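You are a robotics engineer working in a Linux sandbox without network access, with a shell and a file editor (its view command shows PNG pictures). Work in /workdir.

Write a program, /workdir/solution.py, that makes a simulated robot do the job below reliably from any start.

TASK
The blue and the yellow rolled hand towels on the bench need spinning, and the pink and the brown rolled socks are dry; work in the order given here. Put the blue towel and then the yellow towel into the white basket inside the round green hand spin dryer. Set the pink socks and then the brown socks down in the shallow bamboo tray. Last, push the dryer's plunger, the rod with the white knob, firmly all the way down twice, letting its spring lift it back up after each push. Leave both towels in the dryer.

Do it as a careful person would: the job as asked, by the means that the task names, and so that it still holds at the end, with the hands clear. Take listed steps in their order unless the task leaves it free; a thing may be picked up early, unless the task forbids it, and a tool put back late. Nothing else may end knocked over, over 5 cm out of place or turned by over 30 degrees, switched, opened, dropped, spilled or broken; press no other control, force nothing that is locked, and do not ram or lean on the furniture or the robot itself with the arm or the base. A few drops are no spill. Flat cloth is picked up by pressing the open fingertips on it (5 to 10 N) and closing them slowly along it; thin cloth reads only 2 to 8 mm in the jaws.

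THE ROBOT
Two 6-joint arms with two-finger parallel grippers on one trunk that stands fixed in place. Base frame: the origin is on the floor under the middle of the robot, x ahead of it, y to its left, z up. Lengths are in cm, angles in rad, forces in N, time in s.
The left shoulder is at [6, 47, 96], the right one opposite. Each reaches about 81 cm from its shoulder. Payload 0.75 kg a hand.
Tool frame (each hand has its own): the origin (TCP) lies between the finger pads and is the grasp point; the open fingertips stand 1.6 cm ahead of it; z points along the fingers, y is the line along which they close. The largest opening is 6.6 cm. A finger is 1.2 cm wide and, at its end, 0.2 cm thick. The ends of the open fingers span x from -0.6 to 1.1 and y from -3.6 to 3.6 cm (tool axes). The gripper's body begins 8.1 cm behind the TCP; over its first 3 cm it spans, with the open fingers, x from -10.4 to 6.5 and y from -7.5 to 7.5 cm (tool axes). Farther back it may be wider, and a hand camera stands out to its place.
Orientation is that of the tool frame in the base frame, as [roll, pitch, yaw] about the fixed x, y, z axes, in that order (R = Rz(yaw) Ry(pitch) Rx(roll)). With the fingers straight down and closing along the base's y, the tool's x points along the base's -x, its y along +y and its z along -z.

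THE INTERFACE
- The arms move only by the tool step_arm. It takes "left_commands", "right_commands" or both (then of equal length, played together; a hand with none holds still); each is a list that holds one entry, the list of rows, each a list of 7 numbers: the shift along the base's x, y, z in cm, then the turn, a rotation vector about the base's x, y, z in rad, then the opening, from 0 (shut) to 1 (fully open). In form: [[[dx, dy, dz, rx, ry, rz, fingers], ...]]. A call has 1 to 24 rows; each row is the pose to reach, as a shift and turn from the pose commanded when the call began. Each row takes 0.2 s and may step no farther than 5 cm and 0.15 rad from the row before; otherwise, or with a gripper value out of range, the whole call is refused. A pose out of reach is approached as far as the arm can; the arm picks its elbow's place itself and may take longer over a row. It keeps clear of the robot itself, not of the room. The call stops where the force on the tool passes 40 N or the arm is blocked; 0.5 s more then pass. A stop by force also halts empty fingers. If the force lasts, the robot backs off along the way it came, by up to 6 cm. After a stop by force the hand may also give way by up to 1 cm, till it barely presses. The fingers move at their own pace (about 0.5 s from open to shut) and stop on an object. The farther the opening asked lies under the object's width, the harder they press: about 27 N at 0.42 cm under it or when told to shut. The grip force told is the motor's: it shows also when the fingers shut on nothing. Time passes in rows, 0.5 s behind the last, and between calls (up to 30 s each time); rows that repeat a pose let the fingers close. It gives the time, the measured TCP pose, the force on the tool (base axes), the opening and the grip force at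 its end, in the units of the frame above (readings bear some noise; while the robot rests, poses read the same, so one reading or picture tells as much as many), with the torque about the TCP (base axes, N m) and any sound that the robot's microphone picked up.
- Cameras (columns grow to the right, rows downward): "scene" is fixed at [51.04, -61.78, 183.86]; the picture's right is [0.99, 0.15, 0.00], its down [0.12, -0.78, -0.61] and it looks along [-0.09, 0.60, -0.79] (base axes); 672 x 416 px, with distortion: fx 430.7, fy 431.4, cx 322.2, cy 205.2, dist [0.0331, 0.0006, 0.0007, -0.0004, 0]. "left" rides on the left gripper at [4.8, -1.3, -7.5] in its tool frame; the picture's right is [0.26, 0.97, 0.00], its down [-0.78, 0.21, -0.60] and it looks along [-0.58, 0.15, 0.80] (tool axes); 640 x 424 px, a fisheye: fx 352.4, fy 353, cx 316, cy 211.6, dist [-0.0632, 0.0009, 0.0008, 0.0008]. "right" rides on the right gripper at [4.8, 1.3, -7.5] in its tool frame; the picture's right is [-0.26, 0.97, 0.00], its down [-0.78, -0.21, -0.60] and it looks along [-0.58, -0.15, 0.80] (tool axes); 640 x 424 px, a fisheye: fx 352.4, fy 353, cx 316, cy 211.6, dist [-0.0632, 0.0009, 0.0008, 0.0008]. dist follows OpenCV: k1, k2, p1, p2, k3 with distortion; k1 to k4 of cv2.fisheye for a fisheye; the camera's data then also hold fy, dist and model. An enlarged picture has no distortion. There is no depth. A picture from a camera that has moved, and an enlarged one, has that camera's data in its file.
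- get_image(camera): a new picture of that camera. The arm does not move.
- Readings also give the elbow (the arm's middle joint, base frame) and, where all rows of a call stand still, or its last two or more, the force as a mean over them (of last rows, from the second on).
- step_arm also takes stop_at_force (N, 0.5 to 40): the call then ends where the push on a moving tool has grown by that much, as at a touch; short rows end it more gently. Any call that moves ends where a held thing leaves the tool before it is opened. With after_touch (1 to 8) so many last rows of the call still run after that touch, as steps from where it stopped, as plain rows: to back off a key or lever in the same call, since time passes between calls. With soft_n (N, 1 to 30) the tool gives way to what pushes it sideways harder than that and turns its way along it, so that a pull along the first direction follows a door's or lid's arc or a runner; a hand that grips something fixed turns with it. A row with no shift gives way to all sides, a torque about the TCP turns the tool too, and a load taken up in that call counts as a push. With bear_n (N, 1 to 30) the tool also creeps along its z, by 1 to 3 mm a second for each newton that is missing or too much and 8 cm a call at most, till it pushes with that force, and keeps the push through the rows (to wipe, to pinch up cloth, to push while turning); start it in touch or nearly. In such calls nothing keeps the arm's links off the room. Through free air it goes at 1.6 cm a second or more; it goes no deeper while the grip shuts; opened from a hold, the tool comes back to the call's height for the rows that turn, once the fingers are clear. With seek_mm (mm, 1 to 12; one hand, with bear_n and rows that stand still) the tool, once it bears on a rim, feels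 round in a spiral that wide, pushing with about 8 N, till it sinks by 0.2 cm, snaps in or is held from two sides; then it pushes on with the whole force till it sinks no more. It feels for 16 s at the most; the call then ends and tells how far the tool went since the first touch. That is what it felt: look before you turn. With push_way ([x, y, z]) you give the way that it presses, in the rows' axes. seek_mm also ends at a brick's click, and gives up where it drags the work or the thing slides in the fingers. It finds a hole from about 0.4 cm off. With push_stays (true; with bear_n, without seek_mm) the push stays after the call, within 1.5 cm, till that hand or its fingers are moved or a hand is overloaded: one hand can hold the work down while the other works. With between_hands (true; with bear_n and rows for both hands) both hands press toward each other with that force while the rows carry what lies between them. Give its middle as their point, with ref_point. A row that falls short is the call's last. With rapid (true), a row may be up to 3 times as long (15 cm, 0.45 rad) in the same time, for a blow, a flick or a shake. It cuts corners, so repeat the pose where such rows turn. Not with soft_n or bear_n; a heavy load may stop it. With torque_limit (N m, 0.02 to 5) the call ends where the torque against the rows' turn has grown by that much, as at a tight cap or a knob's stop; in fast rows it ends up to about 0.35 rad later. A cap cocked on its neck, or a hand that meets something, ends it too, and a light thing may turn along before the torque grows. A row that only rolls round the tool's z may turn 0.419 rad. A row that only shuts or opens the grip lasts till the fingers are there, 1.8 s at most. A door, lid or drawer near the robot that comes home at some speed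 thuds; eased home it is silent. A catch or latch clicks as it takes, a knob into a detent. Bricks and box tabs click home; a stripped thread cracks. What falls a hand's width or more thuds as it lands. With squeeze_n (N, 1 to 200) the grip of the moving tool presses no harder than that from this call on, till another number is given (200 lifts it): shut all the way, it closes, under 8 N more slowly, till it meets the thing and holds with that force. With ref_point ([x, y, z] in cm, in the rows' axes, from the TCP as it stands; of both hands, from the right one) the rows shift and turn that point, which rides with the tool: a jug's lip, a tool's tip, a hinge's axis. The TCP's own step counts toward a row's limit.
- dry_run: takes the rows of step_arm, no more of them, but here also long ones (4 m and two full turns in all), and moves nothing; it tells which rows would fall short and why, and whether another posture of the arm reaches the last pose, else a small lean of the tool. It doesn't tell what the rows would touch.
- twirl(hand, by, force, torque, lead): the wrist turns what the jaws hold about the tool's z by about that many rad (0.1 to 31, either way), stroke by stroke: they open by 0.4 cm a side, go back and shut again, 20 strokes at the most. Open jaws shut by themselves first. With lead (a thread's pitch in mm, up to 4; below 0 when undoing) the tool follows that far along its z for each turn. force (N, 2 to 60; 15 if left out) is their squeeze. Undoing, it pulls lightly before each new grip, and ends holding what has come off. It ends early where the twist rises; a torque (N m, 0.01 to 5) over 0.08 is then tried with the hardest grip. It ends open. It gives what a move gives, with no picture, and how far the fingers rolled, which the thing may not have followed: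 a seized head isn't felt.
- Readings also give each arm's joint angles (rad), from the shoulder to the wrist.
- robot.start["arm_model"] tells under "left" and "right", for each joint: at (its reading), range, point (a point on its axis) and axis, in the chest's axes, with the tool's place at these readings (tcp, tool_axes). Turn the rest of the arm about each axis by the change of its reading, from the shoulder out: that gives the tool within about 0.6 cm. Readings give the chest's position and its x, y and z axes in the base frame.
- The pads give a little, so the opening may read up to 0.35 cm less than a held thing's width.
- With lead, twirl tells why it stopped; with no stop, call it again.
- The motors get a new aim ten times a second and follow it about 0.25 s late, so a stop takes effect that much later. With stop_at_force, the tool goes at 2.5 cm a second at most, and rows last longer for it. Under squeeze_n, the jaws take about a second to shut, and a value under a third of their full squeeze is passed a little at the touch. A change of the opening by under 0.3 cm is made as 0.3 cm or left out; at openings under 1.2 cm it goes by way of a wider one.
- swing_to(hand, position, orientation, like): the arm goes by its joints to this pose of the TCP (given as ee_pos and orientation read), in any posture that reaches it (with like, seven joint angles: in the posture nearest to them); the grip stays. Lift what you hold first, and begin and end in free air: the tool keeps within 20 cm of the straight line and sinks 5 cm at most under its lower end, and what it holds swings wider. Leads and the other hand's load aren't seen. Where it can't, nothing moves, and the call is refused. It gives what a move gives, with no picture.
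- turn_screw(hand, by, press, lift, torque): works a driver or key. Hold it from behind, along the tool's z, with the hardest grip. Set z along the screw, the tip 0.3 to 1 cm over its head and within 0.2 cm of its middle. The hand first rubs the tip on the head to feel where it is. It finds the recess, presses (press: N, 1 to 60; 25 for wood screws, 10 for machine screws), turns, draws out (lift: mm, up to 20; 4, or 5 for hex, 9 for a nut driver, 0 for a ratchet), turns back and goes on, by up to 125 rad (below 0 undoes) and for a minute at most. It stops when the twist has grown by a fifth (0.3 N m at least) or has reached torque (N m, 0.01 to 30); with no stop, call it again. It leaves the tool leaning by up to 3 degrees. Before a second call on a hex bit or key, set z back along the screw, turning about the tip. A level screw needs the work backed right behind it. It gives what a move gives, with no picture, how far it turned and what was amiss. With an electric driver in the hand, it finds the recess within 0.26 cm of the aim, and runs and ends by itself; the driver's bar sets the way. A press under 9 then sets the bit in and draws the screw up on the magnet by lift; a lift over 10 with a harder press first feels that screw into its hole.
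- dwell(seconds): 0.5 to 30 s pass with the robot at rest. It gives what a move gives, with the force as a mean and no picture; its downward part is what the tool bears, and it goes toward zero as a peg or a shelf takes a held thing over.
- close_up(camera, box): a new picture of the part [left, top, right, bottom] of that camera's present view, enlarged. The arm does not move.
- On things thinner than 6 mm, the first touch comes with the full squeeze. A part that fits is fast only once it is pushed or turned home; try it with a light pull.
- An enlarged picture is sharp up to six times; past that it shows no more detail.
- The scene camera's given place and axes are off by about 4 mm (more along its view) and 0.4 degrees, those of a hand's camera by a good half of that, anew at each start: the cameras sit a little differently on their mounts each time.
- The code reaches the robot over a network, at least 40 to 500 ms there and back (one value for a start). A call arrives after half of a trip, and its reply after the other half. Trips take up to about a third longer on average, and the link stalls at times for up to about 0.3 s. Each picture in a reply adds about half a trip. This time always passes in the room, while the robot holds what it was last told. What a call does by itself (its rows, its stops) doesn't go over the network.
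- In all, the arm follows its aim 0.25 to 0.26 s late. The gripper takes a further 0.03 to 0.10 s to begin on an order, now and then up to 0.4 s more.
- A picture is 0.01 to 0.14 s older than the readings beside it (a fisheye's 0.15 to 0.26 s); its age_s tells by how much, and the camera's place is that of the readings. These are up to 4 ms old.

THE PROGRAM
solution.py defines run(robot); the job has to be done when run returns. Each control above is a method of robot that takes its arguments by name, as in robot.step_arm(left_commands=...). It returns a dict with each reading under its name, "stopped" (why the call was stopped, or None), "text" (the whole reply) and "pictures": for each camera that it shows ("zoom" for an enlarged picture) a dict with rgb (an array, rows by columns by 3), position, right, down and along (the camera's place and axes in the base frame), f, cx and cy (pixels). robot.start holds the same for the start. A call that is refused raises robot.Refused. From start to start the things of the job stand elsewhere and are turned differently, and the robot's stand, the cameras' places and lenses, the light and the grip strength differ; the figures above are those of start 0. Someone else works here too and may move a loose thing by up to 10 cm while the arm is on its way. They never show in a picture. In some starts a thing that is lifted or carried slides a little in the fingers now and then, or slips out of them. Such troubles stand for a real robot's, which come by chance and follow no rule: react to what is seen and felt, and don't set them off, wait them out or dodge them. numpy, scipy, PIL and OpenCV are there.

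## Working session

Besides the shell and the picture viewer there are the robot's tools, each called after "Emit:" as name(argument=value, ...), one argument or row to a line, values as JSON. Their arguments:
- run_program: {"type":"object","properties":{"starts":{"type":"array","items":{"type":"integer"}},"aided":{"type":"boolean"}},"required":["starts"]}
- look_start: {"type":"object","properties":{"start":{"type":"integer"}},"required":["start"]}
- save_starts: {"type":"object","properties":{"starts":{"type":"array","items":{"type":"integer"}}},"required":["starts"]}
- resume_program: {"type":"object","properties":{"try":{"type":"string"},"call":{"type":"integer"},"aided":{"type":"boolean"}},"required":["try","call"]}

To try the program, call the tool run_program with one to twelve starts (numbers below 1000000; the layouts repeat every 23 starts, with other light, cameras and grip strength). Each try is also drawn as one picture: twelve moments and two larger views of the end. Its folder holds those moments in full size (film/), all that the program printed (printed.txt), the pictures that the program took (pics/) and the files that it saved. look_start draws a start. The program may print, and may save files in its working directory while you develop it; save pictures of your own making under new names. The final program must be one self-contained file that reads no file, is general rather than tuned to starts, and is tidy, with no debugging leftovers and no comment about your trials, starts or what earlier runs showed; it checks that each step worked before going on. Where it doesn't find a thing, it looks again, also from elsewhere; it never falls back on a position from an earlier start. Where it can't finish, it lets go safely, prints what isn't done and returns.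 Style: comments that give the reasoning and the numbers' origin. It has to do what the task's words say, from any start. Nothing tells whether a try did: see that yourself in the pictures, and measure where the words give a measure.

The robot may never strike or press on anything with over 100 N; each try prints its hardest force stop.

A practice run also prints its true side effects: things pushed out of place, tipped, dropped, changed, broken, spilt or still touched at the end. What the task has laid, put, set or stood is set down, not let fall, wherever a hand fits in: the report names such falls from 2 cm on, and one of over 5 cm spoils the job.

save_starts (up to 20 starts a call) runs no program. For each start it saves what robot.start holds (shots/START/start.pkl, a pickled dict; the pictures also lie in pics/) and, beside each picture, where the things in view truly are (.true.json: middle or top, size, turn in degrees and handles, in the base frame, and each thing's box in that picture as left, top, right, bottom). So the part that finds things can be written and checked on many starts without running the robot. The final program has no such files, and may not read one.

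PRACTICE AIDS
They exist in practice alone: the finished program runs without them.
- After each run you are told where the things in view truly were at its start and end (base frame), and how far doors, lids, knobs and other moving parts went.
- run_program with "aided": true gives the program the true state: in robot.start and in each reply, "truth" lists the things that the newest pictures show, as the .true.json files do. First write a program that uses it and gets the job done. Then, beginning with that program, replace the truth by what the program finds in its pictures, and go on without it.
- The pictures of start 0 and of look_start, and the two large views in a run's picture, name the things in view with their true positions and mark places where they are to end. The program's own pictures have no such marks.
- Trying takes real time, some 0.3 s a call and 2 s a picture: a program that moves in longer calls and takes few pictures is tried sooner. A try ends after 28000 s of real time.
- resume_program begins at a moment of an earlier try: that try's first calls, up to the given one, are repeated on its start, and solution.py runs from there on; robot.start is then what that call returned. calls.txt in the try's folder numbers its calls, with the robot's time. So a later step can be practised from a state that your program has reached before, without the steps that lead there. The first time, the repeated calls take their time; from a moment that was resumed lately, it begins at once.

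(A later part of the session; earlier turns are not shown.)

```bash
cd /workdir/dev; cat src/20_find.py
```

```text
# ---------------------------------------------------------------- finding things

# The part of the bench that the arms can reach: least and greatest x and y.
WORK_AREA = np.array([[18.0, -65.0], [80.0, 60.0]])


def in_work_area(point):
    return bool(((point[:2] > WORK_AREA[0]) & (point[:2] < WORK_AREA[1])).all())


def soften(residuals, scale):
    """Cauchy's loss in the form of a residual: what lies far beyond `scale` hardly pulls any more."""
    return scale * np.sign(residuals) * np.sqrt(np.log1p((residuals / scale) ** 2))


def robust_fit(residuals, guess, scales):
    """Least squares that trusts far-off points less from one scale to the next; gives the values and the cost."""
    for scale in scales:
        result = least_squares(residuals, guess, args=(scale,), max_nfev=25)
        guess = result.x
    return guess, result.cost


def hiders_of(colour):
    """What may stand in front of a thing and cut its outline short."""
    return ["black"] if colour == "green" else [c for c in ("black", "green", *ROLL_SIZE) if c != colour]


def outline_shares(picture, body, mask):
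    """Of the body's outline: the share that shows the mask, and the share that shows bare bench.
    Third, the share of the mask that spills over the outline."""
    toward = unit(body.centre - picture.origin)
    first = unit(np.cross(toward, [0.1, 0.7, 0.7]))
    grid = np.linspace(-1.3, 1.3, 40) * np.hypot(body.radius, body.half)
    points = (body.centre + grid[:, None, None] * first + grid[:, None] * np.cross(toward, first)).reshape(-1, 3)
    points = points[body.ray_gap(picture.origin, unit(points - picture.origin)) < -0.25]
    pixels = np.argwhere(mask)[:, ::-1]
    spill = body.ray_gap(picture.origin, picture.rays(pixels[::len(pixels) // 300 + 1])) > 0.5
    if not len(points):
        return 0.0, 1.0, 1.0
    return picture.sample(mask, points).mean(), picture.sample(picture.masks["wood"], points).mean(), spill.mean()


def tub_outline(picture, tub, within):
    rays = picture.outline(picture.masks["green"], hiders_of("green"), tub.centre + UP * tub.half / 2, 500)
    return rays[np.abs(tub.ray_gap(picture.origin, rays)) < within]


def find_tub(picture):
    """The upright cylinder whose outline best fits a green patch, and the share of that outline that is met."""
    best, best_share = None, 0.25
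    for mask, middle in picture.blobs("green", 500)[:4]:
        for height in (TUB_TOP, (TUB_TOP + BENCH_Z) / 2):
            tub = standing_tub(picture.on_level(middle, height))
            for within, scales in ((12, (4, 1.5)), (3, (1, 0.3))):
                rays = tub_outline(picture, tub, within)
                if len(rays) < 30 or not in_work_area(tub.centre):
                    break
                tub = standing_tub(robust_fit(lambda p, s: soften(standing_tub(p).ray_gap(picture.origin, rays), s),
                                              tub.centre[:2], scales)[0])
            else:
                # The share is counted in sectors around the line of sight.
                met = picture.project(picture.origin + tub_outline(picture, tub, 0.5)) - picture.project(tub.centre)
                share = len(np.unique(np.floor(bearing(met) / np.pi * 18))) / 36
                seen, bare, _ = outline_shares(picture, tub, picture.masks["green"])
                if share > best_share and seen > 0.15 and bare < 0.1:
                    best, best_share = tub, share
    return best, best_share


def knob_agreement(picture, tops):
    """For each place of the knob's top, 0 to 1: is there an even white disc with an edge all round?"""
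    image = cv2.GaussianBlur(picture.rgb.astype(np.float32), (0, 0), 1.0)
    spokes = heading(np.arange(32) * np.pi / 16)
    # Seen aslant, the far half of the outline is the knob's upper edge and the near half its lower one.
    sight = unit(tops - picture.origin)
    rim = KNOB_RADIUS * spokes + 0.7 * np.clip(4 * sight @ spokes.T, -1, 1)[..., None] * UP
    middles = tops[:, None] - UP * KNOB_THICKNESS / 2

    def colours(scale):
        return np.stack([picture.sample(image[..., c], middles + scale * rim) for c in range(3)], -1)

    white = picture.sample(picture.masks["white"], middles + 0.75 * rim)
    shown = picture.sample(~picture.masks["black"], middles + 1.2 * rim)
    edge = np.minimum(np.abs(colours(0.85) - colours(1.15)).max(-1) / 30, 1)
    uneven = np.median(np.abs(colours(0.3) - colours(0.55)).max(-1), axis=1)
    return (white * shown * edge).sum(1) / np.maximum(shown.sum(1), 20) / (1 + (uneven / 12) ** 2)


def peak(places, scores, band=0.1):
    """The middle of the plateau at the top of the scores."""
    return np.average(places, axis=0, weights=np.maximum(scores - scores.max() + band, 0))


def plunger_agreement(picture, tub, angles):
    """For each bearing from the tub's axis: how well knob and housing are seen there."""
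    feet = np.append(tub.centre[:2], 0) + PLUNGER_OFFSET * heading(angles)
    block = np.array([[a, b, z] for a in (-3, 0, 3) for b in (-3, 0, 3) for z in (86, 90, 94, HOUSING_TOP - 1)])
    points = (feet[:, None] + block @ np.swapaxes(about(2, angles), 1, 2)).reshape(-1, 3)
    votes = picture.sample(picture.masks["green"].astype(float) - picture.masks["wood"], points)
    votes[tub.ray_gap(picture.origin, unit(points - picture.origin)) < 0.5] = 0
    return knob_agreement(picture, feet + UP * KNOB_TOP) + votes.reshape(len(angles), -1).mean(1)


def floor_under(picture, pixel, tub):
    """The floor that a roll at this pixel lies on: the basket's if it shows through the tub's mouth."""
    at_rim = picture.on_level(pixel, TUB_TOP)
    inside = picture.origin[2] > TUB_TOP and np.linalg.norm((at_rim - tub.centre)[:2]) < TUB_RADIUS
    return BASKET_FLOOR if inside else BENCH_Z


class Sighting:
    """A roll in one picture: where it lies, the rays through its outline, and the share of it in view."""

    def __init__(self, roll, rays, share):
        self.roll, self.rays, self.share = roll, rays, share


def find_roll(picture, colour, tub, expected=None):
    """The lying roll whose outline best fits a patch of this colour, or None."""
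    best, best_score = None, 0.08
    for mask, middle in picture.blobs(colour, 60):
        floor = floor_under(picture, middle, tub)
        guess = picture.on_level(middle, floor + ROLL_SIZE[colour][0])
        # A roll shows 55 square cm at most; the rest allows for a nearer end and for the lens.
        area = mask.sum() * np.linalg.norm(guess - picture.origin) ** 2 / picture.focal.prod()
        if not in_work_area(guess) or not 5 < area < 110:
            continue
        rays = picture.outline(mask, hiders_of(colour), guess)
        if len(rays) < 15:
            continue
        starts = [(guess[0], guess[1], angle) for angle in np.arange(4) * np.pi / 4]
        if expected is not None:
            starts.insert(0, (*expected.centre[:2], bearing(expected.axis)))
        for start in starts:
            # The faint pull toward the start only settles what hidden ends leave open.
            p, cost = robust_fit(lambda p, s: np.append(
                soften(lying_roll(colour, p, p[2], floor).ray_gap(picture.origin, rays), s), 0.03 * (p - start)[:2]),
                start, (1.0, 0.2))
            roll = lying_roll(colour, p, p[2], floor)
            seen, bare, spill = outline_shares(picture, roll, mask)
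            score = seen - 1.5 * bare - 2 * spill - 3 * cost / len(rays)
            if score > best_score + 0.02:
                best, best_score = Sighting(roll, rays, seen), score
    return best


def outline_residuals(body, origin, rays, scale):
    """An outline's misfit in standard deviations: a colour edge is good to about 1.5 pixels,
    and its points err alike, so together they count as twelve."""
    sigma = 0.04 + 0.004 * np.linalg.norm(body.centre - origin)
    return soften(body.ray_gap(origin, rays) / sigma, scale) * np.sqrt(12 / max(len(rays), 40))


def register(picture, pivot, tub, rolls, sightings, doubt):
    """How a hand's camera has to be moved and turned about `pivot` for its picture to fit the known things.

    `doubt` holds the six standard deviations of that. The sighted rolls are fitted along with it
    and returned; one that is far from its known place counts as moved and stops serving as a mark.
    """
    names = list(sightings)
    tub_rays = tub_outline(picture, tub, 1.0 + 40 * doubt[3:].max())

    def placed(p):
        return {name: sightings[name].roll.moved(sightings[name].roll.centre + [x, y, 0],
                                                 about(2, angle) @ sightings[name].roll.axis)
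                for name, (x, y, angle) in zip(names, p[6:].reshape(-1, 3))}

    def residuals(p, scale):
        rotation = turn(p[3:6])
        origin = pivot + p[:3] + rotation @ (picture.origin - pivot)
        parts = [p[:6] / doubt, 0.02 * p[6:]]
        if len(tub_rays) > 20:
            parts.append(outline_residuals(tub, origin, tub_rays @ rotation.T, scale))
        for name, roll in placed(p).items():
            parts.append(outline_residuals(roll, origin, sightings[name].rays @ rotation.T, scale))
            if name in rolls:
                parts.append(soften((roll.centre - rolls[name].centre)[:2] / 0.5, scale))
                parts.append(soften(np.cross(roll.axis, rolls[name].axis)[2:] / 0.05, scale))
        return np.concatenate(parts)

    p, _ = robust_fit(residuals, np.zeros(6 + 3 * len(names)), (10, 3, 1))
    return p[:3], p[3:6], placed(p)


def fit_held_roll(picture, colour, expected, pinch):
    """A roll in the air, from its outline away from the fingers' `pinch`, which deforms it; None if unseen."""
    rays = picture.outline(picture.masks[colour], hiders_of(colour), expected.centre, 300)
    sight = pinch - picture.origin
    rays = rays[(np.linalg.norm(np.cross(rays, sight), axis=1) > expected.radius + 1.2)
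                & (np.abs(expected.ray_gap(picture.origin, rays)) < 4)]
    if len(rays) < 30:
        return None

    def placed(p):
        return expected.moved(expected.centre + p[:3], turn(p[3:]) @ expected.axis)

    p, _ = robust_fit(lambda p, s: np.concatenate([outline_residuals(placed(p), picture.origin, rays, s),
                                                   p[:3] / 1.2, p[3:] / 0.2]), np.zeros(6), (10, 3, 1))
    return placed(p) if np.median(np.abs(placed(p).ray_gap(picture.origin, rays))) < 0.35 else None


def find_tray(picture, middle, span, step=0.25):
    """The tray's x, y and angle within a square of the bench, and the strength of its edges.

    The tray has the bench's colour, so it is found by its four walls: the picture is laid flat
    at the height of their top and of their foot, and a rectangle is slid over the edges in both.
    """
    grey = np.log(cv2.GaussianBlur(picture.rgb.astype(np.float32).mean(2), (0, 0), 0.7) + 10)
    other = np.any([m for name, m in picture.masks.items() if name != "wood"], axis=0)
    other = cv2.dilate(other.astype(np.uint8), np.ones((5, 5), np.uint8))
    line = np.arange(-span, span + step / 2, step)
    grid = np.stack(np.meshgrid(line, line), -1)

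    def flat(image, z, border):
        points = np.concatenate([middle[:2] + grid, np.full(grid.shape[:2] + (1,), z)], -1)
        pixels = picture.project(points).astype(np.float32)
        return cv2.remap(image, pixels, None, cv2.INTER_LINEAR, borderValue=border)

    levels = [(flat(grey, z, 0), flat(other, z, 1)) for z in (TRAY_TOP, BENCH_Z + 0.2)]
    wood = flat(picture.masks["wood"].astype(np.float32), BENCH_Z, 0)
    centre = (len(line) - 1) / 2
    half = np.round((TRAY_HALF - 0.3) / step).astype(int)

    def best_at(angle):
        warp = cv2.getRotationMatrix2D((centre, centre), np.degrees(angle), 1)

        def turned(image, border=0):
            return cv2.warpAffine(image, warp, image.shape, borderValue=border)

        walls = []
        for across in (0, 1):
            strength = 0
            for image, blank in levels:
                slope = cv2.Sobel(turned(image), cv2.CV_32F, 1 - across, across) / (8 * step)
                slope[cv2.dilate(turned(blank, 1), np.ones((3, 3), np.uint8)) > 0] = 0
                length = (3, 2 * half[1] - 7) if across == 0 else (2 * half[0] - 7, 3)
                strength = strength + np.sqrt(cv2.blur(np.minimum(np.abs(slope), 0.5), length).clip(0))
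            walls += [np.roll(strength, sign * half[across], 1 - across) for sign in (1, -1)]
        score = np.prod(walls, axis=0) ** 0.25
        score[cv2.blur(turned(wood), tuple(2 * half)) < 0.3] = 0
        score[:half[1]] = score[-half[1]:] = score[:, :half[0]] = score[:, -half[0]:] = 0
        row, column = np.unravel_index(score.argmax(), score.shape)
        xy = middle[:2] + about(2, angle)[:2, :2] @ [line[column], line[row]]
        return score.max(), xy[0], xy[1], angle

    angle = max(best_at(a) for a in np.radians(np.arange(0, 180, 4.0)))[3]
    strength, *pose = max(best_at(angle + a) for a in np.radians(np.arange(-3, 3.1, 1.0)))
    return np.array(pose), strength
```

```bash
cd /workdir/dev; cat src/30_model.py src/40_plan.py
```

```text
# ---------------------------------------------------------------- the arms' geometry

SIDES = ("left", "right")
OPENING, FINGERTIP = 6.6, 1.6
CAMERA = {"left": np.array([4.8, -1.3, -7.5]), "right": np.array([4.8, 1.3, -7.5])}      # in the tool frame
# Link lengths and joint ranges as robot.start["arm_model"] gives them. The upper arm is cranked
# by CRANK, so the elbow is straight at that angle; it is kept 0.22 rad short of straight.
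SHOULDER = {"left": np.array([6.0, 47.0, 96.0]), "right": np.array([6.0, -47.0, 96.0])}
UPPER_ARM, FOREARM, WRIST_TO_TCP, CRANK = 30.59, 30.0, 19.97, 0.196
JOINT_LOW = np.array([-2.0, -1.2, CRANK + 0.22, -2.6, 0.25, -2.95])     # joint 5: clear of the wrist's singularity
JOINT_HIGH = np.array([2.0, 1.17, 2.6, 2.6, 2.12, 2.95])


def forward(side, joints):
    """The TCP, the tool's axes, the wrist and the elbow, for an array of joint angles."""
    q = np.moveaxis(np.asarray(joints, float), -1, 0)
    waist = about(2, q[0])
    elbow = SHOULDER[side] + UPPER_ARM * (waist @ about(1, q[1] + CRANK))[..., 2]
    forearm = waist @ about(1, q[1] + q[2]) @ about(2, q[3])
    wrist = elbow + FOREARM * forearm[..., 2]
    axes = forearm @ about(1, q[4]) @ about(2, q[5])
    return wrist + WRIST_TO_TCP * axes[..., 2], axes, wrist, elbow


def inverse(side, position, axes):
    """Joint angles with the elbow up, and by how much (cm, or tenths of a rad) the pose is beyond the arm."""
    wrist = position - WRIST_TO_TCP * axes[..., 2] - SHOULDER[side]
    span = np.linalg.norm(wrist, axis=-1)
    bend = np.arccos(np.clip((span ** 2 - UPPER_ARM ** 2 - FOREARM ** 2) / (2 * UPPER_ARM * FOREARM), -1, 1))
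    waist = bearing(wrist)
    shoulder = (np.arccos(wrist[..., 2] / span) - CRANK
                - np.arctan2(FOREARM * np.sin(bend), UPPER_ARM + FOREARM * np.cos(bend)))
    rest = np.swapaxes(about(2, waist) @ about(1, shoulder + bend + CRANK), -1, -2) @ axes
    joints = np.stack([waist, shoulder, bend + CRANK, np.arctan2(rest[..., 1, 2], rest[..., 0, 2]),
                       np.arccos(np.clip(rest[..., 2, 2], -1, 1)),
                       np.arctan2(rest[..., 2, 1], -rest[..., 2, 0])], -1)
    beyond = np.abs(joints - np.clip(joints, JOINT_LOW, JOINT_HIGH)).sum(-1)
    return joints, 10 * beyond + np.maximum(span - UPPER_ARM - FOREARM, 0)


def finger_spheres(width):
    """Spheres (x, y, z, radius in the tool frame) that cover both fingers, measured from their outline."""
    one = np.array([[0.25, 0.1, 1.15, 0.5], [0.2, 0.3, 0.0, 0.8], [0.1, 0.5, -1.4, 1.1],
                    [-0.8, 0.8, -3.2, 1.1], [0.8, 0.8, -3.2, 1.1], [-1.6, 1.0, -5.3, 1.3], [1.6, 1.0, -5.3, 1.3]])
    one[:, 1] += width / 2
    return np.concatenate([one, one * [1, -1, 1, 1]])


def palm_spheres(side):
    """The same for the rail, the motors, the camera block (at -x) and the fisheye (at +x)."""
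    rail = [[0, y, -8.2, 2.0] for y in (-6.0, -3.5, 3.5, 6.0)]
    return np.array(rail + [[0, 0, -9.8, 3.4], [0, 0, -12.5, 3.6], [0, 0, -15.5, 4.0],
                            [-4.8, 0, -12.0, 1.8], [-8.6, -0.9, -11.6, 2.5], [-8.6, 0.9, -11.6, 2.5],
                            [5.3, 1.4 if side == "right" else -1.4, -8.2, 1.4]])


class Body:
    """One arm as spheres: the roll that it holds (given in the tool frame), fingers, palm and links."""

    FOREARM_RADII = np.array([3.6, 3.5, 3.6, 4.0, 3.8, 3.2, 3.0, 3.0, 3.4, 4.0])    # from the wrist back

    def __init__(self, arm, width, load=None):
        self.side, self.shift, self.twist = arm.side, arm.shift, arm.twist
        held = np.zeros((0, 4)) if load is None else np.insert(
            roll_spheres(load.centre, load.axis, load.radius, load.half), 3, load.radius, axis=1)
        hand = np.concatenate([held, finger_spheres(width), palm_spheres(arm.side)])
        self.local = hand[:, :3]
        self.radii = np.concatenate([hand[:, 3], self.FOREARM_RADII, [3.5, 3.5]]).astype(np.float32)
        # 0 for the roll, 1 for the fingers, 2 for the rest.
        self.part = np.searchsorted([len(held), len(held) + 14], np.arange(len(self.radii)), "right")

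    def joints_for(self, position, axes):
        return inverse(self.side, position - self.shift, self.twist.T @ axes)

    def centres(self, joints):
        tcp, axes, _, elbow = forward(self.side, joints)
        tcp, axes, elbow = (tcp + self.shift)[..., None, :], self.twist @ axes, (elbow + self.shift)[..., None, :]
        wrist = tcp - WRIST_TO_TCP * axes[..., None, :, 2]
        return np.concatenate([
            tcp + self.local @ np.swapaxes(axes, -1, -2),
            wrist + (elbow - wrist) * np.linspace(0, 1, len(self.FOREARM_RADII))[:, None],
            elbow + (SHOULDER[self.side] - elbow) * np.array([[0.2], [0.4]])], -2).astype(np.float32)

    def crowding(self, joints, obstacles, room):
        """A cost for having less than the wanted `room`, and for folding the arm onto itself."""
        centres = self.centres(joints)
        # The camera block stands 8.4 cm ahead of the wrist and 8.6 cm beside the tool's axis.
        bend, roll = joints[..., 4], joints[..., 5]
        block_to_forearm = np.sqrt(np.maximum(
            8.4 ** 2 + 8.6 ** 2 - np.maximum(-8.4 * np.cos(bend) - 8.6 * np.sin(bend) * np.cos(roll), 0) ** 2, 0))
        hand_to_waist = np.linalg.norm((centres[..., :len(self.local), :] - SHOULDER[self.side])[..., :2], axis=-1)
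        return (sum(lack(gaps, wanted[self.part], weight)
                    for gaps, wanted, weight in zip(obstacles.gaps(centres, self.radii), room, (1, 2, 4)))
                + 3 * np.maximum(7.5 - block_to_forearm, 0) ** 2 + np.maximum(16 - hand_to_waist.min(-1), 0) ** 2)

    def cost_at(self, position, axes, obstacles, room):
        joints, excess = self.joints_for(position, axes)
        # With a nearly straight elbow the arm follows its aim poorly and reads large forces.
        return 30 * excess + 10 * np.maximum(0.8 - joints[..., 2], 0) ** 2 + self.crowding(joints, obstacles, room)


def roll_spheres(centre, axis, radius, half):
    """The centres of five spheres of the roll's own radius."""
    return centre[..., None, :] + axis[..., None, :] * (half - radius / 2) * np.linspace(-1, 1, 5)[:, None]


def sphere_distance(points, centres, radii):
    """Each point's distance from the nearest of these spheres."""
    squares = ((points ** 2).sum(-1)[..., None] + (centres ** 2).sum(-1)[..., None, :]
               - 2 * points @ np.swapaxes(centres, -1, -2))
    return (np.sqrt(np.maximum(squares, 0)) - radii).min(-1)


def lack(gaps, wanted, weight):
    """The cost of the worst gap: mild for a tight one, steep for an overlap."""
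    return weight * np.maximum(wanted - gaps, 0).max(-1) ** 2 + 15 * np.maximum(np.minimum(wanted, 0) - gaps, 0).max(-1)


class Obstacles:
    """What an arm has to keep clear of, as distances from its spheres."""

    def __init__(self, tub, plunger_bearing, tray, rolls, other_arm=None, knob=True):
        self.tub, self.tray, self.rolls, self.other_arm, self.knob = tub[:2], tray, rolls, other_arm, knob
        self.outward = heading(plunger_bearing)[:2]
        # The appliances stand behind the things of the job, so nothing reaches far past these.
        self.back = max([tub[0] + TUB_RADIUS, tray[0] + TRAY_HALF[1]] + [r.centre[0] for r in rolls]) + 12

    def gaps(self, points, radii):
        """Each sphere's distance from the rigid things, from the light ones, and from the floor under it."""
        x, y, z = points[..., 0] - self.tub[0], points[..., 1] - self.tub[1], points[..., 2]
        r = np.hypot(x, y)
        taper = (BASKET_RADIUS - BASKET_FLOOR_RADIUS) / (BASKET_TOP - BASKET_FLOOR)
        inner = BASKET_FLOOR_RADIUS + taper * (np.minimum(z, BASKET_TOP) - BASKET_FLOOR) - 0.2
        rigid = np.minimum(corner_distance(np.maximum(inner - r, r - TUB_RADIUS), z - BASKET_TOP),
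                           corner_distance(np.abs(r - TUB_RADIUS + 0.3) - 0.3, z - TUB_TOP))
        along, across = x * self.outward[0] + y * self.outward[1], y * self.outward[0] - x * self.outward[1]
        from_rod = np.hypot(along - PLUNGER_OFFSET, across)
        rigid = np.minimum(rigid, corner_distance(from_rod - 1.3 * HOUSING_HALF, z - HOUSING_TOP))
        if self.knob:
            rigid = np.minimum(rigid, corner_distance(from_rod - KNOB_RADIUS, z - KNOB_TOP))
        # The drain spout stands 4.4 cm out of the tub's foot, opposite the plunger.
        spout = corner_distance(np.hypot(along + 15, across) - 2.3, z - BENCH_Z - 4)
        rigid = np.minimum(rigid, self.back - points[..., 0])
        if self.other_arm is not None:
            rigid = np.minimum(rigid, sphere_distance(points, *self.other_arm))
        in_tray = np.abs((points[..., :2] - self.tray[:2]) @ about(2, self.tray[2])[:2, :2]) - TRAY_HALF
        from_edge = corner_distance(in_tray[..., 0], in_tray[..., 1])
        light = np.minimum(spout, corner_distance(np.abs(from_edge + 0.3) - 0.3, z - TRAY_TOP))
        for roll in self.rolls:
            light = np.minimum(light, roll.distance(points))
        floor = np.where(r < TUB_RADIUS, BASKET_FLOOR, np.where(from_edge < 0, TRAY_FLOOR, BENCH_Z))
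        return rigid - radii, light - radii, z - floor - radii


# ---------------------------------------------------------------- planning

# The room wanted from rigid things, light things and the floor (rows) for the held roll, the fingers
# and the rest of the arm (columns). The soft arm stops within 1 cm of its aim and trails by 2 cm on the way.
WORKING_ROOM = np.array([[1.2, 1.2, 3.0], [1.5, 1.0, 1.5], [-9.0, 0.5, 2.0]], np.float32)
HOVERING_ROOM = np.array([[2.5, 3.0, 3.0], [2.5, 2.5, 3.0], [3.0, 3.0, 3.0]], np.float32)
TRAVELLING_ROOM = np.array([[3.5, 4.0, 4.0], [3.0, 3.0, 3.0], [3.0, 3.0, 3.0]], np.float32)
LOOKING_ROOM = np.array([[7.0] * 3, [8.0] * 3, [15.0] * 3], np.float32)
HOPELESS = 30.0         # a plan's cost from which it is out of reach or runs into something
HANDOVER_COST = 6.0     # a hand-over is worth avoiding at the price of a fairly awkward grasp
RANDOM = np.random.default_rng(0)


def minimise(cost, bounds, near=None, count=4000):
    """A random search that narrows around its best samples; `cost` takes one array for each variable.
    With `near`, an earlier plan is only adjusted."""
    low, high = np.array(bounds, float).T
    size = high - low
    if near is None:
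        samples = RANDOM.uniform(low, high, (count, len(low)))
    else:
        samples = np.clip(near + size * 0.04 * RANDOM.normal(size=(300, len(low))), low, high)
        samples[0] = near

    def costs_of(values):
        return cost(*values.T) + (0 if near is None else 30 * (((values - near) / size) ** 2).sum(1))

    costs = costs_of(samples)
    for spread in 0.1 * 0.68 ** np.arange(0 if near is None else 3, 9):
        best = np.argsort(costs)[:16]
        fresh = np.clip(np.repeat(samples[best], 20, 0) + size * spread * RANDOM.normal(size=(320, len(low))), low, high)
        samples, costs = np.concatenate([samples[best], fresh]), np.concatenate([costs[best], costs_of(fresh)])
    return samples[costs.argmin()], costs.min()


def beyond(value, limit):
    return np.maximum(np.abs(value) - limit, 0)


def drawn_back(position, axes, distance):
    return position - np.asarray(distance)[..., None] * axes[..., 2], axes


class Hold(namedtuple("Hold", "offset rise pitch")):
    """How a roll sits in the fingers: the TCP's offset along its axis and rise above it, and the tool's pitch."""

    def tool_pose(self, centre, frame, lean):
        """The TCP and axes for a roll that runs along the frame's x, with the hand leaning about the roll."""
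        frame = frame @ about(0, np.pi + lean)
        offset, rise = np.asarray(self.offset)[..., None], np.asarray(self.rise)[..., None]
        return centre + offset * frame[..., 0] - rise * frame[..., 2], frame @ about(1, self.pitch)

    def load(self, colour):
        """The roll in the tool frame."""
        back = about(1, -self.pitch)
        return Cylinder(back @ [-self.offset, 0, self.rise], back[:, 0], *ROLL_SIZE[colour])


def plan_view(arm, target, tub, obstacles, tried=()):
    """A pose from which the hand's camera looks steeply at a point, from none of the directions tried."""
    body = arm.body()

    def sight(azimuth, slant):
        return about(2, azimuth) @ about(1, np.pi - slant)

    def pose(azimuth, slant, spin, distance):
        # The fingers leave the picture free around the line 0.8 rad from the tool's z.
        frame = sight(azimuth, slant)
        axes = frame @ about(2, spin) @ about(1, 0.8)
        return target - np.asarray(distance)[..., None] * frame[..., 2] - axes @ CAMERA[arm.side], axes

    def cost(azimuth, slant, spin, distance):
        position, axes = pose(azimuth, slant, spin, distance)
        rays = sight(azimuth, slant)[..., 2]
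        total = body.cost_at(position, axes, obstacles, LOOKING_ROOM) + 3 * slant ** 2 + ((distance - 34) / 8) ** 2
        total += 0.3 * ((body.joints_for(position, axes)[0] - arm.joints) ** 2).sum(1)
        if tub.distance(target) > 0:
            behind_tub = tub.distance(target - rays[:, None] * np.arange(8, 40, 4)[:, None]).min(1)
            total += 0.2 * np.maximum(7 - behind_tub, 0) ** 2
        return total + sum(20 * np.maximum(0.6 - np.linalg.norm(rays - ray, axis=1), 0) for ray in tried)

    values, total = minimise(cost, [(-3.5, 3.5), (0, 1.1), (-3.5, 3.5), (26, 55)])
    return SimpleNamespace(cost=total, pose=pose(*values), ray=sight(*values[:2])[:, 2])


def plan_grasp(arm, roll, obstacles, way, by_the_end=False, near=None):
    """A grasp across the lying roll, with the tool's x roughly along the bearing `way`."""
    body = Body(arm, OPENING)
    along = roll.axis * np.sign(roll.axis @ heading(way))

    def poses(skew, lean, offset, rise, pitch):
        position, axes = Hold(0, rise, pitch).tool_pose(roll.centre + np.asarray(offset)[..., None] * along,
                                                        about(2, bearing(along) + skew), lean)
        return (position, axes), drawn_back(position, axes, np.minimum(8 / np.abs(axes[..., 2, 2]), 12))

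    def cost(skew, lean, offset, rise, pitch):
        grasp, hover = poses(skew, lean, offset, rise, pitch)
        total = body.cost_at(*grasp, obstacles, WORKING_ROOM) + body.cost_at(*hover, obstacles, WORKING_ROOM)
        total += 4 * lean ** 2 + 1.5 * pitch ** 2 + 20 * skew ** 2 + 3 * (rise - 0.2) ** 2
        if by_the_end:
            # The free end is to point away from the palm, and be long enough for the other hand.
            return total + 6 * (np.abs(offset) - roll.half + 2.3) ** 2 + 6 * np.maximum(pitch * np.sign(offset), 0)
        return total + 0.15 * offset ** 2

    reach = roll.half - 1.8
    values, total = minimise(cost, [(-0.4, 0.4), (-0.6, 0.6), (-reach, reach), (0, 1.2), (-1.2, 1.2)], near, 2000)
    grasp, hover = poses(*values)
    return SimpleNamespace(cost=total, values=values, pose=grasp, hover=hover, hold=Hold(*values[2:]),
                           way=bearing(along), by_the_end=by_the_end)


def release_width(colour):
    """Wide enough to free the roll; a wider hand has less room in the basket."""
    return min(2 * ROLL_SIZE[colour][0] + 1.0, OPENING)


def plan_release(arm, colour, hold, site, obstacles, near=None):
    """Where and how to lay a held roll down within a site; the first of a pair leaves a place beside it.

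    The pitch may differ somewhat from the hold's: the roll pivots in the soft pinch as its lower end lands.
    """
    radius, half = ROLL_SIZE[colour]
    body = Body(arm, release_width(colour))

    def poses(yaw, along, across, lean, pitch):
        frame = about(2, yaw)
        centre = (site.middle + UP * (radius + 0.3) + np.asarray(along)[..., None] * frame[..., 0]
                  + np.asarray(across)[..., None] * frame[..., 1])
        position, axes = hold._replace(pitch=pitch).tool_pose(centre, frame, lean)
        return centre, (position, axes), (position + UP * 4, axes)

    def cost_of_place(yaw, along, across, lean, pitch):
        centre, down, above = poses(yaw, along, across, lean, pitch)
        rigid, light, _ = obstacles.gaps(roll_spheres(centre, heading(yaw), radius, half), radius)
        return (body.cost_at(*down, obstacles, WORKING_ROOM) + 30 * body.joints_for(*above)[1]
                + lack(rigid, 1.2, 1) + lack(light, 1.8, 2) + 2 * lean ** 2 + 0.02 * (along ** 2 + across ** 2))

    def cost(yaw, along, across, lean, pitch, next_lean):
        total = cost_of_place(yaw, along, across, lean, pitch)
        if site.empty:
            total = (total + cost_of_place(yaw, along, -across, next_lean, pitch)) / 2
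            total += 4 * np.maximum(radius + 1.1 - np.abs(across), 0) ** 2
        return total + 5 * (pitch - hold.pitch) ** 2 + 30 * beyond(pitch - hold.pitch, 0.45)

    spread = (-site.reach, site.reach)
    values, total = minimise(cost, [(-3.5, 3.5), spread, spread, (-0.6, 0.6), (-1.0, 1.0), (-0.6, 0.6)], near)
    centre, down, above = poses(*values[:5])
    return SimpleNamespace(cost=total, values=values, pose=down, above=above,
                           roll=Cylinder(centre, heading(values[0]), radius, half))


def plan_entry(arm, release, height, obstacles):
    """A pose at about this height over the place of release, turned as little from it as the reach allows."""
    body = arm.body()

    def pose(x, y, z, rx, ry):
        return (np.stack([x, y, z], -1) + [*release.pose[0][:2], height],
                about(0, rx) @ about(1, ry) @ release.pose[1])

    def cost(x, y, z, rx, ry):
        return (body.cost_at(*pose(x, y, z, rx, ry), obstacles, HOVERING_ROOM)
                + 0.05 * (x ** 2 + y ** 2) + 0.2 * z ** 2 + 5 * (rx ** 2 + ry ** 2))

    return pose(*minimise(cost, [(-8, 8), (-8, 8), (-2, 5), (-0.9, 0.9), (-0.9, 0.9)], count=1000)[0])


def plan_handover(giver, taker, colour, hold, obstacles):
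    """Poses in which the two hands hold one roll from opposite sides, low over the bench beside the tub."""
    radius, half = ROLL_SIZE[colour]
    giving, taking = Body(giver, radius), Body(taker, OPENING)
    # The taker's x points to the pinched end, so that its camera sees the free one.
    facing = about(2, 0 if hold.offset > 0 else np.pi)

    def poses(x, y, z, yaw, slope, giver_lean, taker_lean, pitch):
        centre = np.stack([x, y, z], -1) + [*obstacles.tub, 0]
        frame = about(2, yaw) @ about(1, slope)
        taken = Hold(abs(hold.offset) - 4.8, 0.0, pitch)
        return (centre, frame, hold.tool_pose(centre, frame @ facing, giver_lean),
                taken.tool_pose(centre, frame, taker_lean), taken)

    def cost(x, y, z, yaw, slope, giver_lean, taker_lean, pitch):
        centre, frame, given, taken, _ = poses(x, y, z, yaw, slope, giver_lean, taker_lean, pitch)
        total = sum(body.cost_at(*pose, obstacles, HOVERING_ROOM)
                    for body, held in ((giving, given), (taking, taken)) for pose in (held, drawn_back(*held, 7)))
        between = sphere_distance(giving.centres(giving.joints_for(*given)[0]),
                                  taking.centres(taking.joints_for(*taken)[0]), taking.radii) - giving.radii
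        total += lack(between, np.array([0, 2.2, 5.0])[giving.part], 1)
        total += lack(obstacles.gaps(roll_spheres(centre, frame[..., 0], radius, half), radius)[0], 4, 1)
        # Should the roll slip, it is to land on the bench: not in the tub, and not over the front edge.
        total += 0.1 * np.maximum(TUB_RADIUS + 5 - np.hypot(x, y), 0) ** 2 + 0.1 * np.maximum(-x - 2, 0) ** 2
        return total + 0.08 * (z - BENCH_Z - 12) + 2 * slope ** 2 + 8 * pitch ** 2

    values, total = minimise(cost, [(-10, 12), (0, 40), (97, 125), (-3.5, 3.5), (-0.7, 0.7), (-1.8, 1.8), (-1.8, 1.8),
                                    (-0.4, 0.4)], count=8000)
    _, _, given, taken, taken_hold = poses(*values)
    return SimpleNamespace(cost=total, given=given, taken=taken, hold=taken_hold)


def plan_push(arm, knob_top, obstacles):
    """The tool's axes for pushing the knob down with both fingertips, which have to be level for that."""
    body = Body(arm, 1.5)

    def axes_for(yaw, pitch):
        return about(2, yaw) @ about(0, np.pi) @ about(1, pitch)

    def cost(yaw, pitch):
        axes = axes_for(yaw, pitch)
        total = sum(body.cost_at(*drawn_back(knob_top + UP * height, axes, FINGERTIP), obstacles, WORKING_ROOM)
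                    for height in (5, -PLUNGER_TRAVEL))
        joints = body.joints_for(*drawn_back(knob_top, axes, FINGERTIP))[0]
        return total + 6 * pitch ** 2 + 0.1 * ((joints - arm.joints) ** 2).sum(1)

    values, total = minimise(cost, [(-3.5, 3.5), (-0.9, 0.9)], count=1000)
    return SimpleNamespace(cost=total, axes=axes_for(*values))


def plan_route(body, start, goal, obstacles):
    """Joint angles along a short curve that keeps clear of things, and the deepest overlap on it.

    The curve is the straight one in the joints, bent at its first and its last third.
    """
    def curve(bends, count):
        t = np.linspace(0, 1, count)[:, None]
        return np.clip(start + (goal - start) * t + 6.75 * t * (1 - t) * (
            bends[..., None, :6] * (1 - t) + bends[..., None, 6:] * t),
            np.minimum(JOINT_LOW, start), np.maximum(JOINT_HIGH, start))

    def cost(*bends):
        joints = curve(np.stack(bends, -1), 16)
        steps = np.diff(joints, axis=1)
        lengths = (np.linalg.norm(np.diff(forward(body.side, joints)[0], axis=1), axis=-1)
                   + 5 * np.linalg.norm(steps, axis=-1))
        crowding = body.crowding(joints[:, 1:] - steps / 2, obstacles, TRAVELLING_ROOM)
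        return (lengths * (0.25 + crowding)).sum(1) + 3 * (np.stack(bends, -1) ** 2).sum(1)

    bends = np.zeros(12)
    if body.crowding(curve(bends, 30), obstacles, TRAVELLING_ROOM).max() > 0.3:
        limits = np.array([0.3, 0.5, 0.6, 0.4, 0.6, 0.4] * 2)
        bends = minimise(cost, np.stack([-limits, limits], 1), count=1000)[0]
    joints = curve(bends, 60)
    gaps = np.min(obstacles.gaps(body.centres(joints), body.radii), axis=(0, 2))
    return joints, max(min(gaps[0], gaps[-1], 0) - gaps.min(), 0)
```

```bash
cd /workdir/dev; cat src/50_arm.py
```

```text
# ---------------------------------------------------------------- moving

class Setback(Exception):
    """A step didn't work out; the job looks again and tries anew."""


class Link:
    """The robot and its latest readings."""

    def __init__(self, robot):
        self.robot, self.readings = robot, robot.start

    def call(self, control, **arguments):
        try:
            reply = getattr(self.robot, control)(**arguments)
        except self.robot.Refused as refusal:
            raise Setback(f"{control} was refused: {refusal}") from None
        if "left_width" in reply:
            self.readings = reply
        return reply


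# By how much each joint stays behind its command in the way that it moves; fitted to readings in free air.
FRICTION_LAG = np.array([0.0033, 0.018, 0.0075, 0.005, 0.0055, 0.003])
SQUEEZE = 18.0          # holds a roll of 40 g many times over, and leaves it round enough to lie as it is laid


def sag(side, joints):
    """What the command needs on top of the joint angles to carry the arm's weight; from the same fit."""
    reach = np.linalg.norm((forward(side, joints)[2] - SHOULDER[side])[:2])
    return np.array([0, -0.0005 * reach, -0.0056, 0, 0, 0])


class Arm:
    """One arm. Poses are true ones: `shift` and `twist`, found with its camera, lead there from the readings."""

    def __init__(self, link, side):
        self.link, self.side = link, side
        self.shift, self.twist = np.zeros(3), np.eye(3)
        self.home = self.joints
        self.aim = self.home + sag(side, self.home)
        self.way = np.zeros(6)                  # for each joint, -1 to 1: the way that it last moved
        self.opening = self.width
        self.colour = self.hold = None          # the roll in the fingers

    @property
    def joints(self):
        # The third reading belongs to no joint, and the left arm counts its rolling joints the other way.
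        mirror = -1 if self.side == "left" else 1
        return np.delete(self.link.readings[f"{self.side}_joint angles"], 2) * [mirror, 1, 1, mirror, 1, mirror]

    @property
    def width(self):
        return self.link.readings[f"{self.side}_width"]

    @property
    def pose(self):
        position, axes, _, _ = forward(self.side, self.joints)
        return position + self.shift, self.twist @ axes

    @property
    def at_home(self):
        return np.abs(self.joints - self.home).max() < 0.1

    def body(self):
        return Body(self, self.width, self.hold.load(self.colour) if self.colour else None)

    def send(self, aims, **options):
        """Command these joint angles, one in each row."""
        for rows in np.array_split(aims, -(-len(aims) // 23)):
            start, start_axes, _, _ = forward(self.side, self.aim)
            positions, axes, _, _ = forward(self.side, rows)
            commands = np.column_stack([positions - start, turn_between(start_axes, axes),
                                        np.full(len(rows), min(self.opening / OPENING, 1.0))])
            stopped = self.link.call("step_arm", **{f"{self.side}_commands": [commands.tolist()]}, **options)["stopped"]
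            self.aim = self.joints if stopped else rows[-1]
            if stopped:
                raise Setback(stopped)

    def follow(self, path, pace):
        """Go along finely spaced joint angles at `pace` cm a row, aiming ahead by what the soft joints lag."""
        unexplained = self.aim - self.joints - sag(self.side, self.joints) - FRICTION_LAG * self.way
        aims = [self.aim]
        for before, joints in zip(path, path[1:]):
            self.way = np.clip(self.way + (joints - before) / 0.003, -1, 1)
            # What the lag had beyond its model is taken to hold nearby only.
            fading = np.exp(-((joints - path[0]) ** 2).sum())
            aims.append(joints + sag(self.side, joints) + FRICTION_LAG * self.way + fading * unexplained)
        aims = np.clip(aims, JOINT_LOW - 0.1, JOINT_HIGH + [0.1, 0.05, 0.1, 0.1, 0.07, 0.1])
        positions, axes, _, _ = forward(self.side, aims)
        rows = np.append(0, np.cumsum(np.maximum(np.linalg.norm(np.diff(positions, axis=0), axis=1) / pace,
                                                 np.linalg.norm(turn_between(axes[:-1], axes[1:]), axis=1) / 0.13)))
        marks = np.linspace(0, rows[-1], int(rows[-1]) + 2)[1:]
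        self.send(np.column_stack([np.interp(marks, rows, angles) for angles in aims.T]))

    def travel(self, goal, obstacles, pace=3.5):
        """Go to these joint angles round what is in the way."""
        path, overlap = plan_route(self.body(), self.joints, goal, obstacles)
        if overlap > 0.8:
            raise Setback(f"the {self.side} arm has no free way")
        self.follow(path, pace)

    def joints_at(self, pose):
        joints, excess = self.body().joints_for(*pose)
        if excess.max() > 2:
            raise Setback(f"the {self.side} arm can't reach there")
        return np.clip(joints, JOINT_LOW, JOINT_HIGH)

    def travel_to(self, pose, obstacles, pace=3.5):
        self.travel(self.joints_at(pose), obstacles, pace)

    def move_to(self, pose, pace=1.5):
        """Go straight to a pose nearby."""
        (start, start_axes), (position, axes) = self.pose, pose
        t = np.linspace(0, 1, 12)[:, None]
        path = self.joints_at((start + t * (position - start), turn(t * turn_between(start_axes, axes)) @ start_axes))
        path[0] = self.joints
        self.follow(path, pace)

    def settle_at(self, pose, within):
        """Go straight there, and make up for what the joints' friction has left."""
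        for _ in range(3):
            self.move_to(pose, 1.2)
            if np.linalg.norm(self.pose[0] - pose[0]) < within:
                return True
        return False

    def set_fingers(self, opening):
        self.opening = opening
        self.send(self.aim[None], squeeze_n=SQUEEZE)
```

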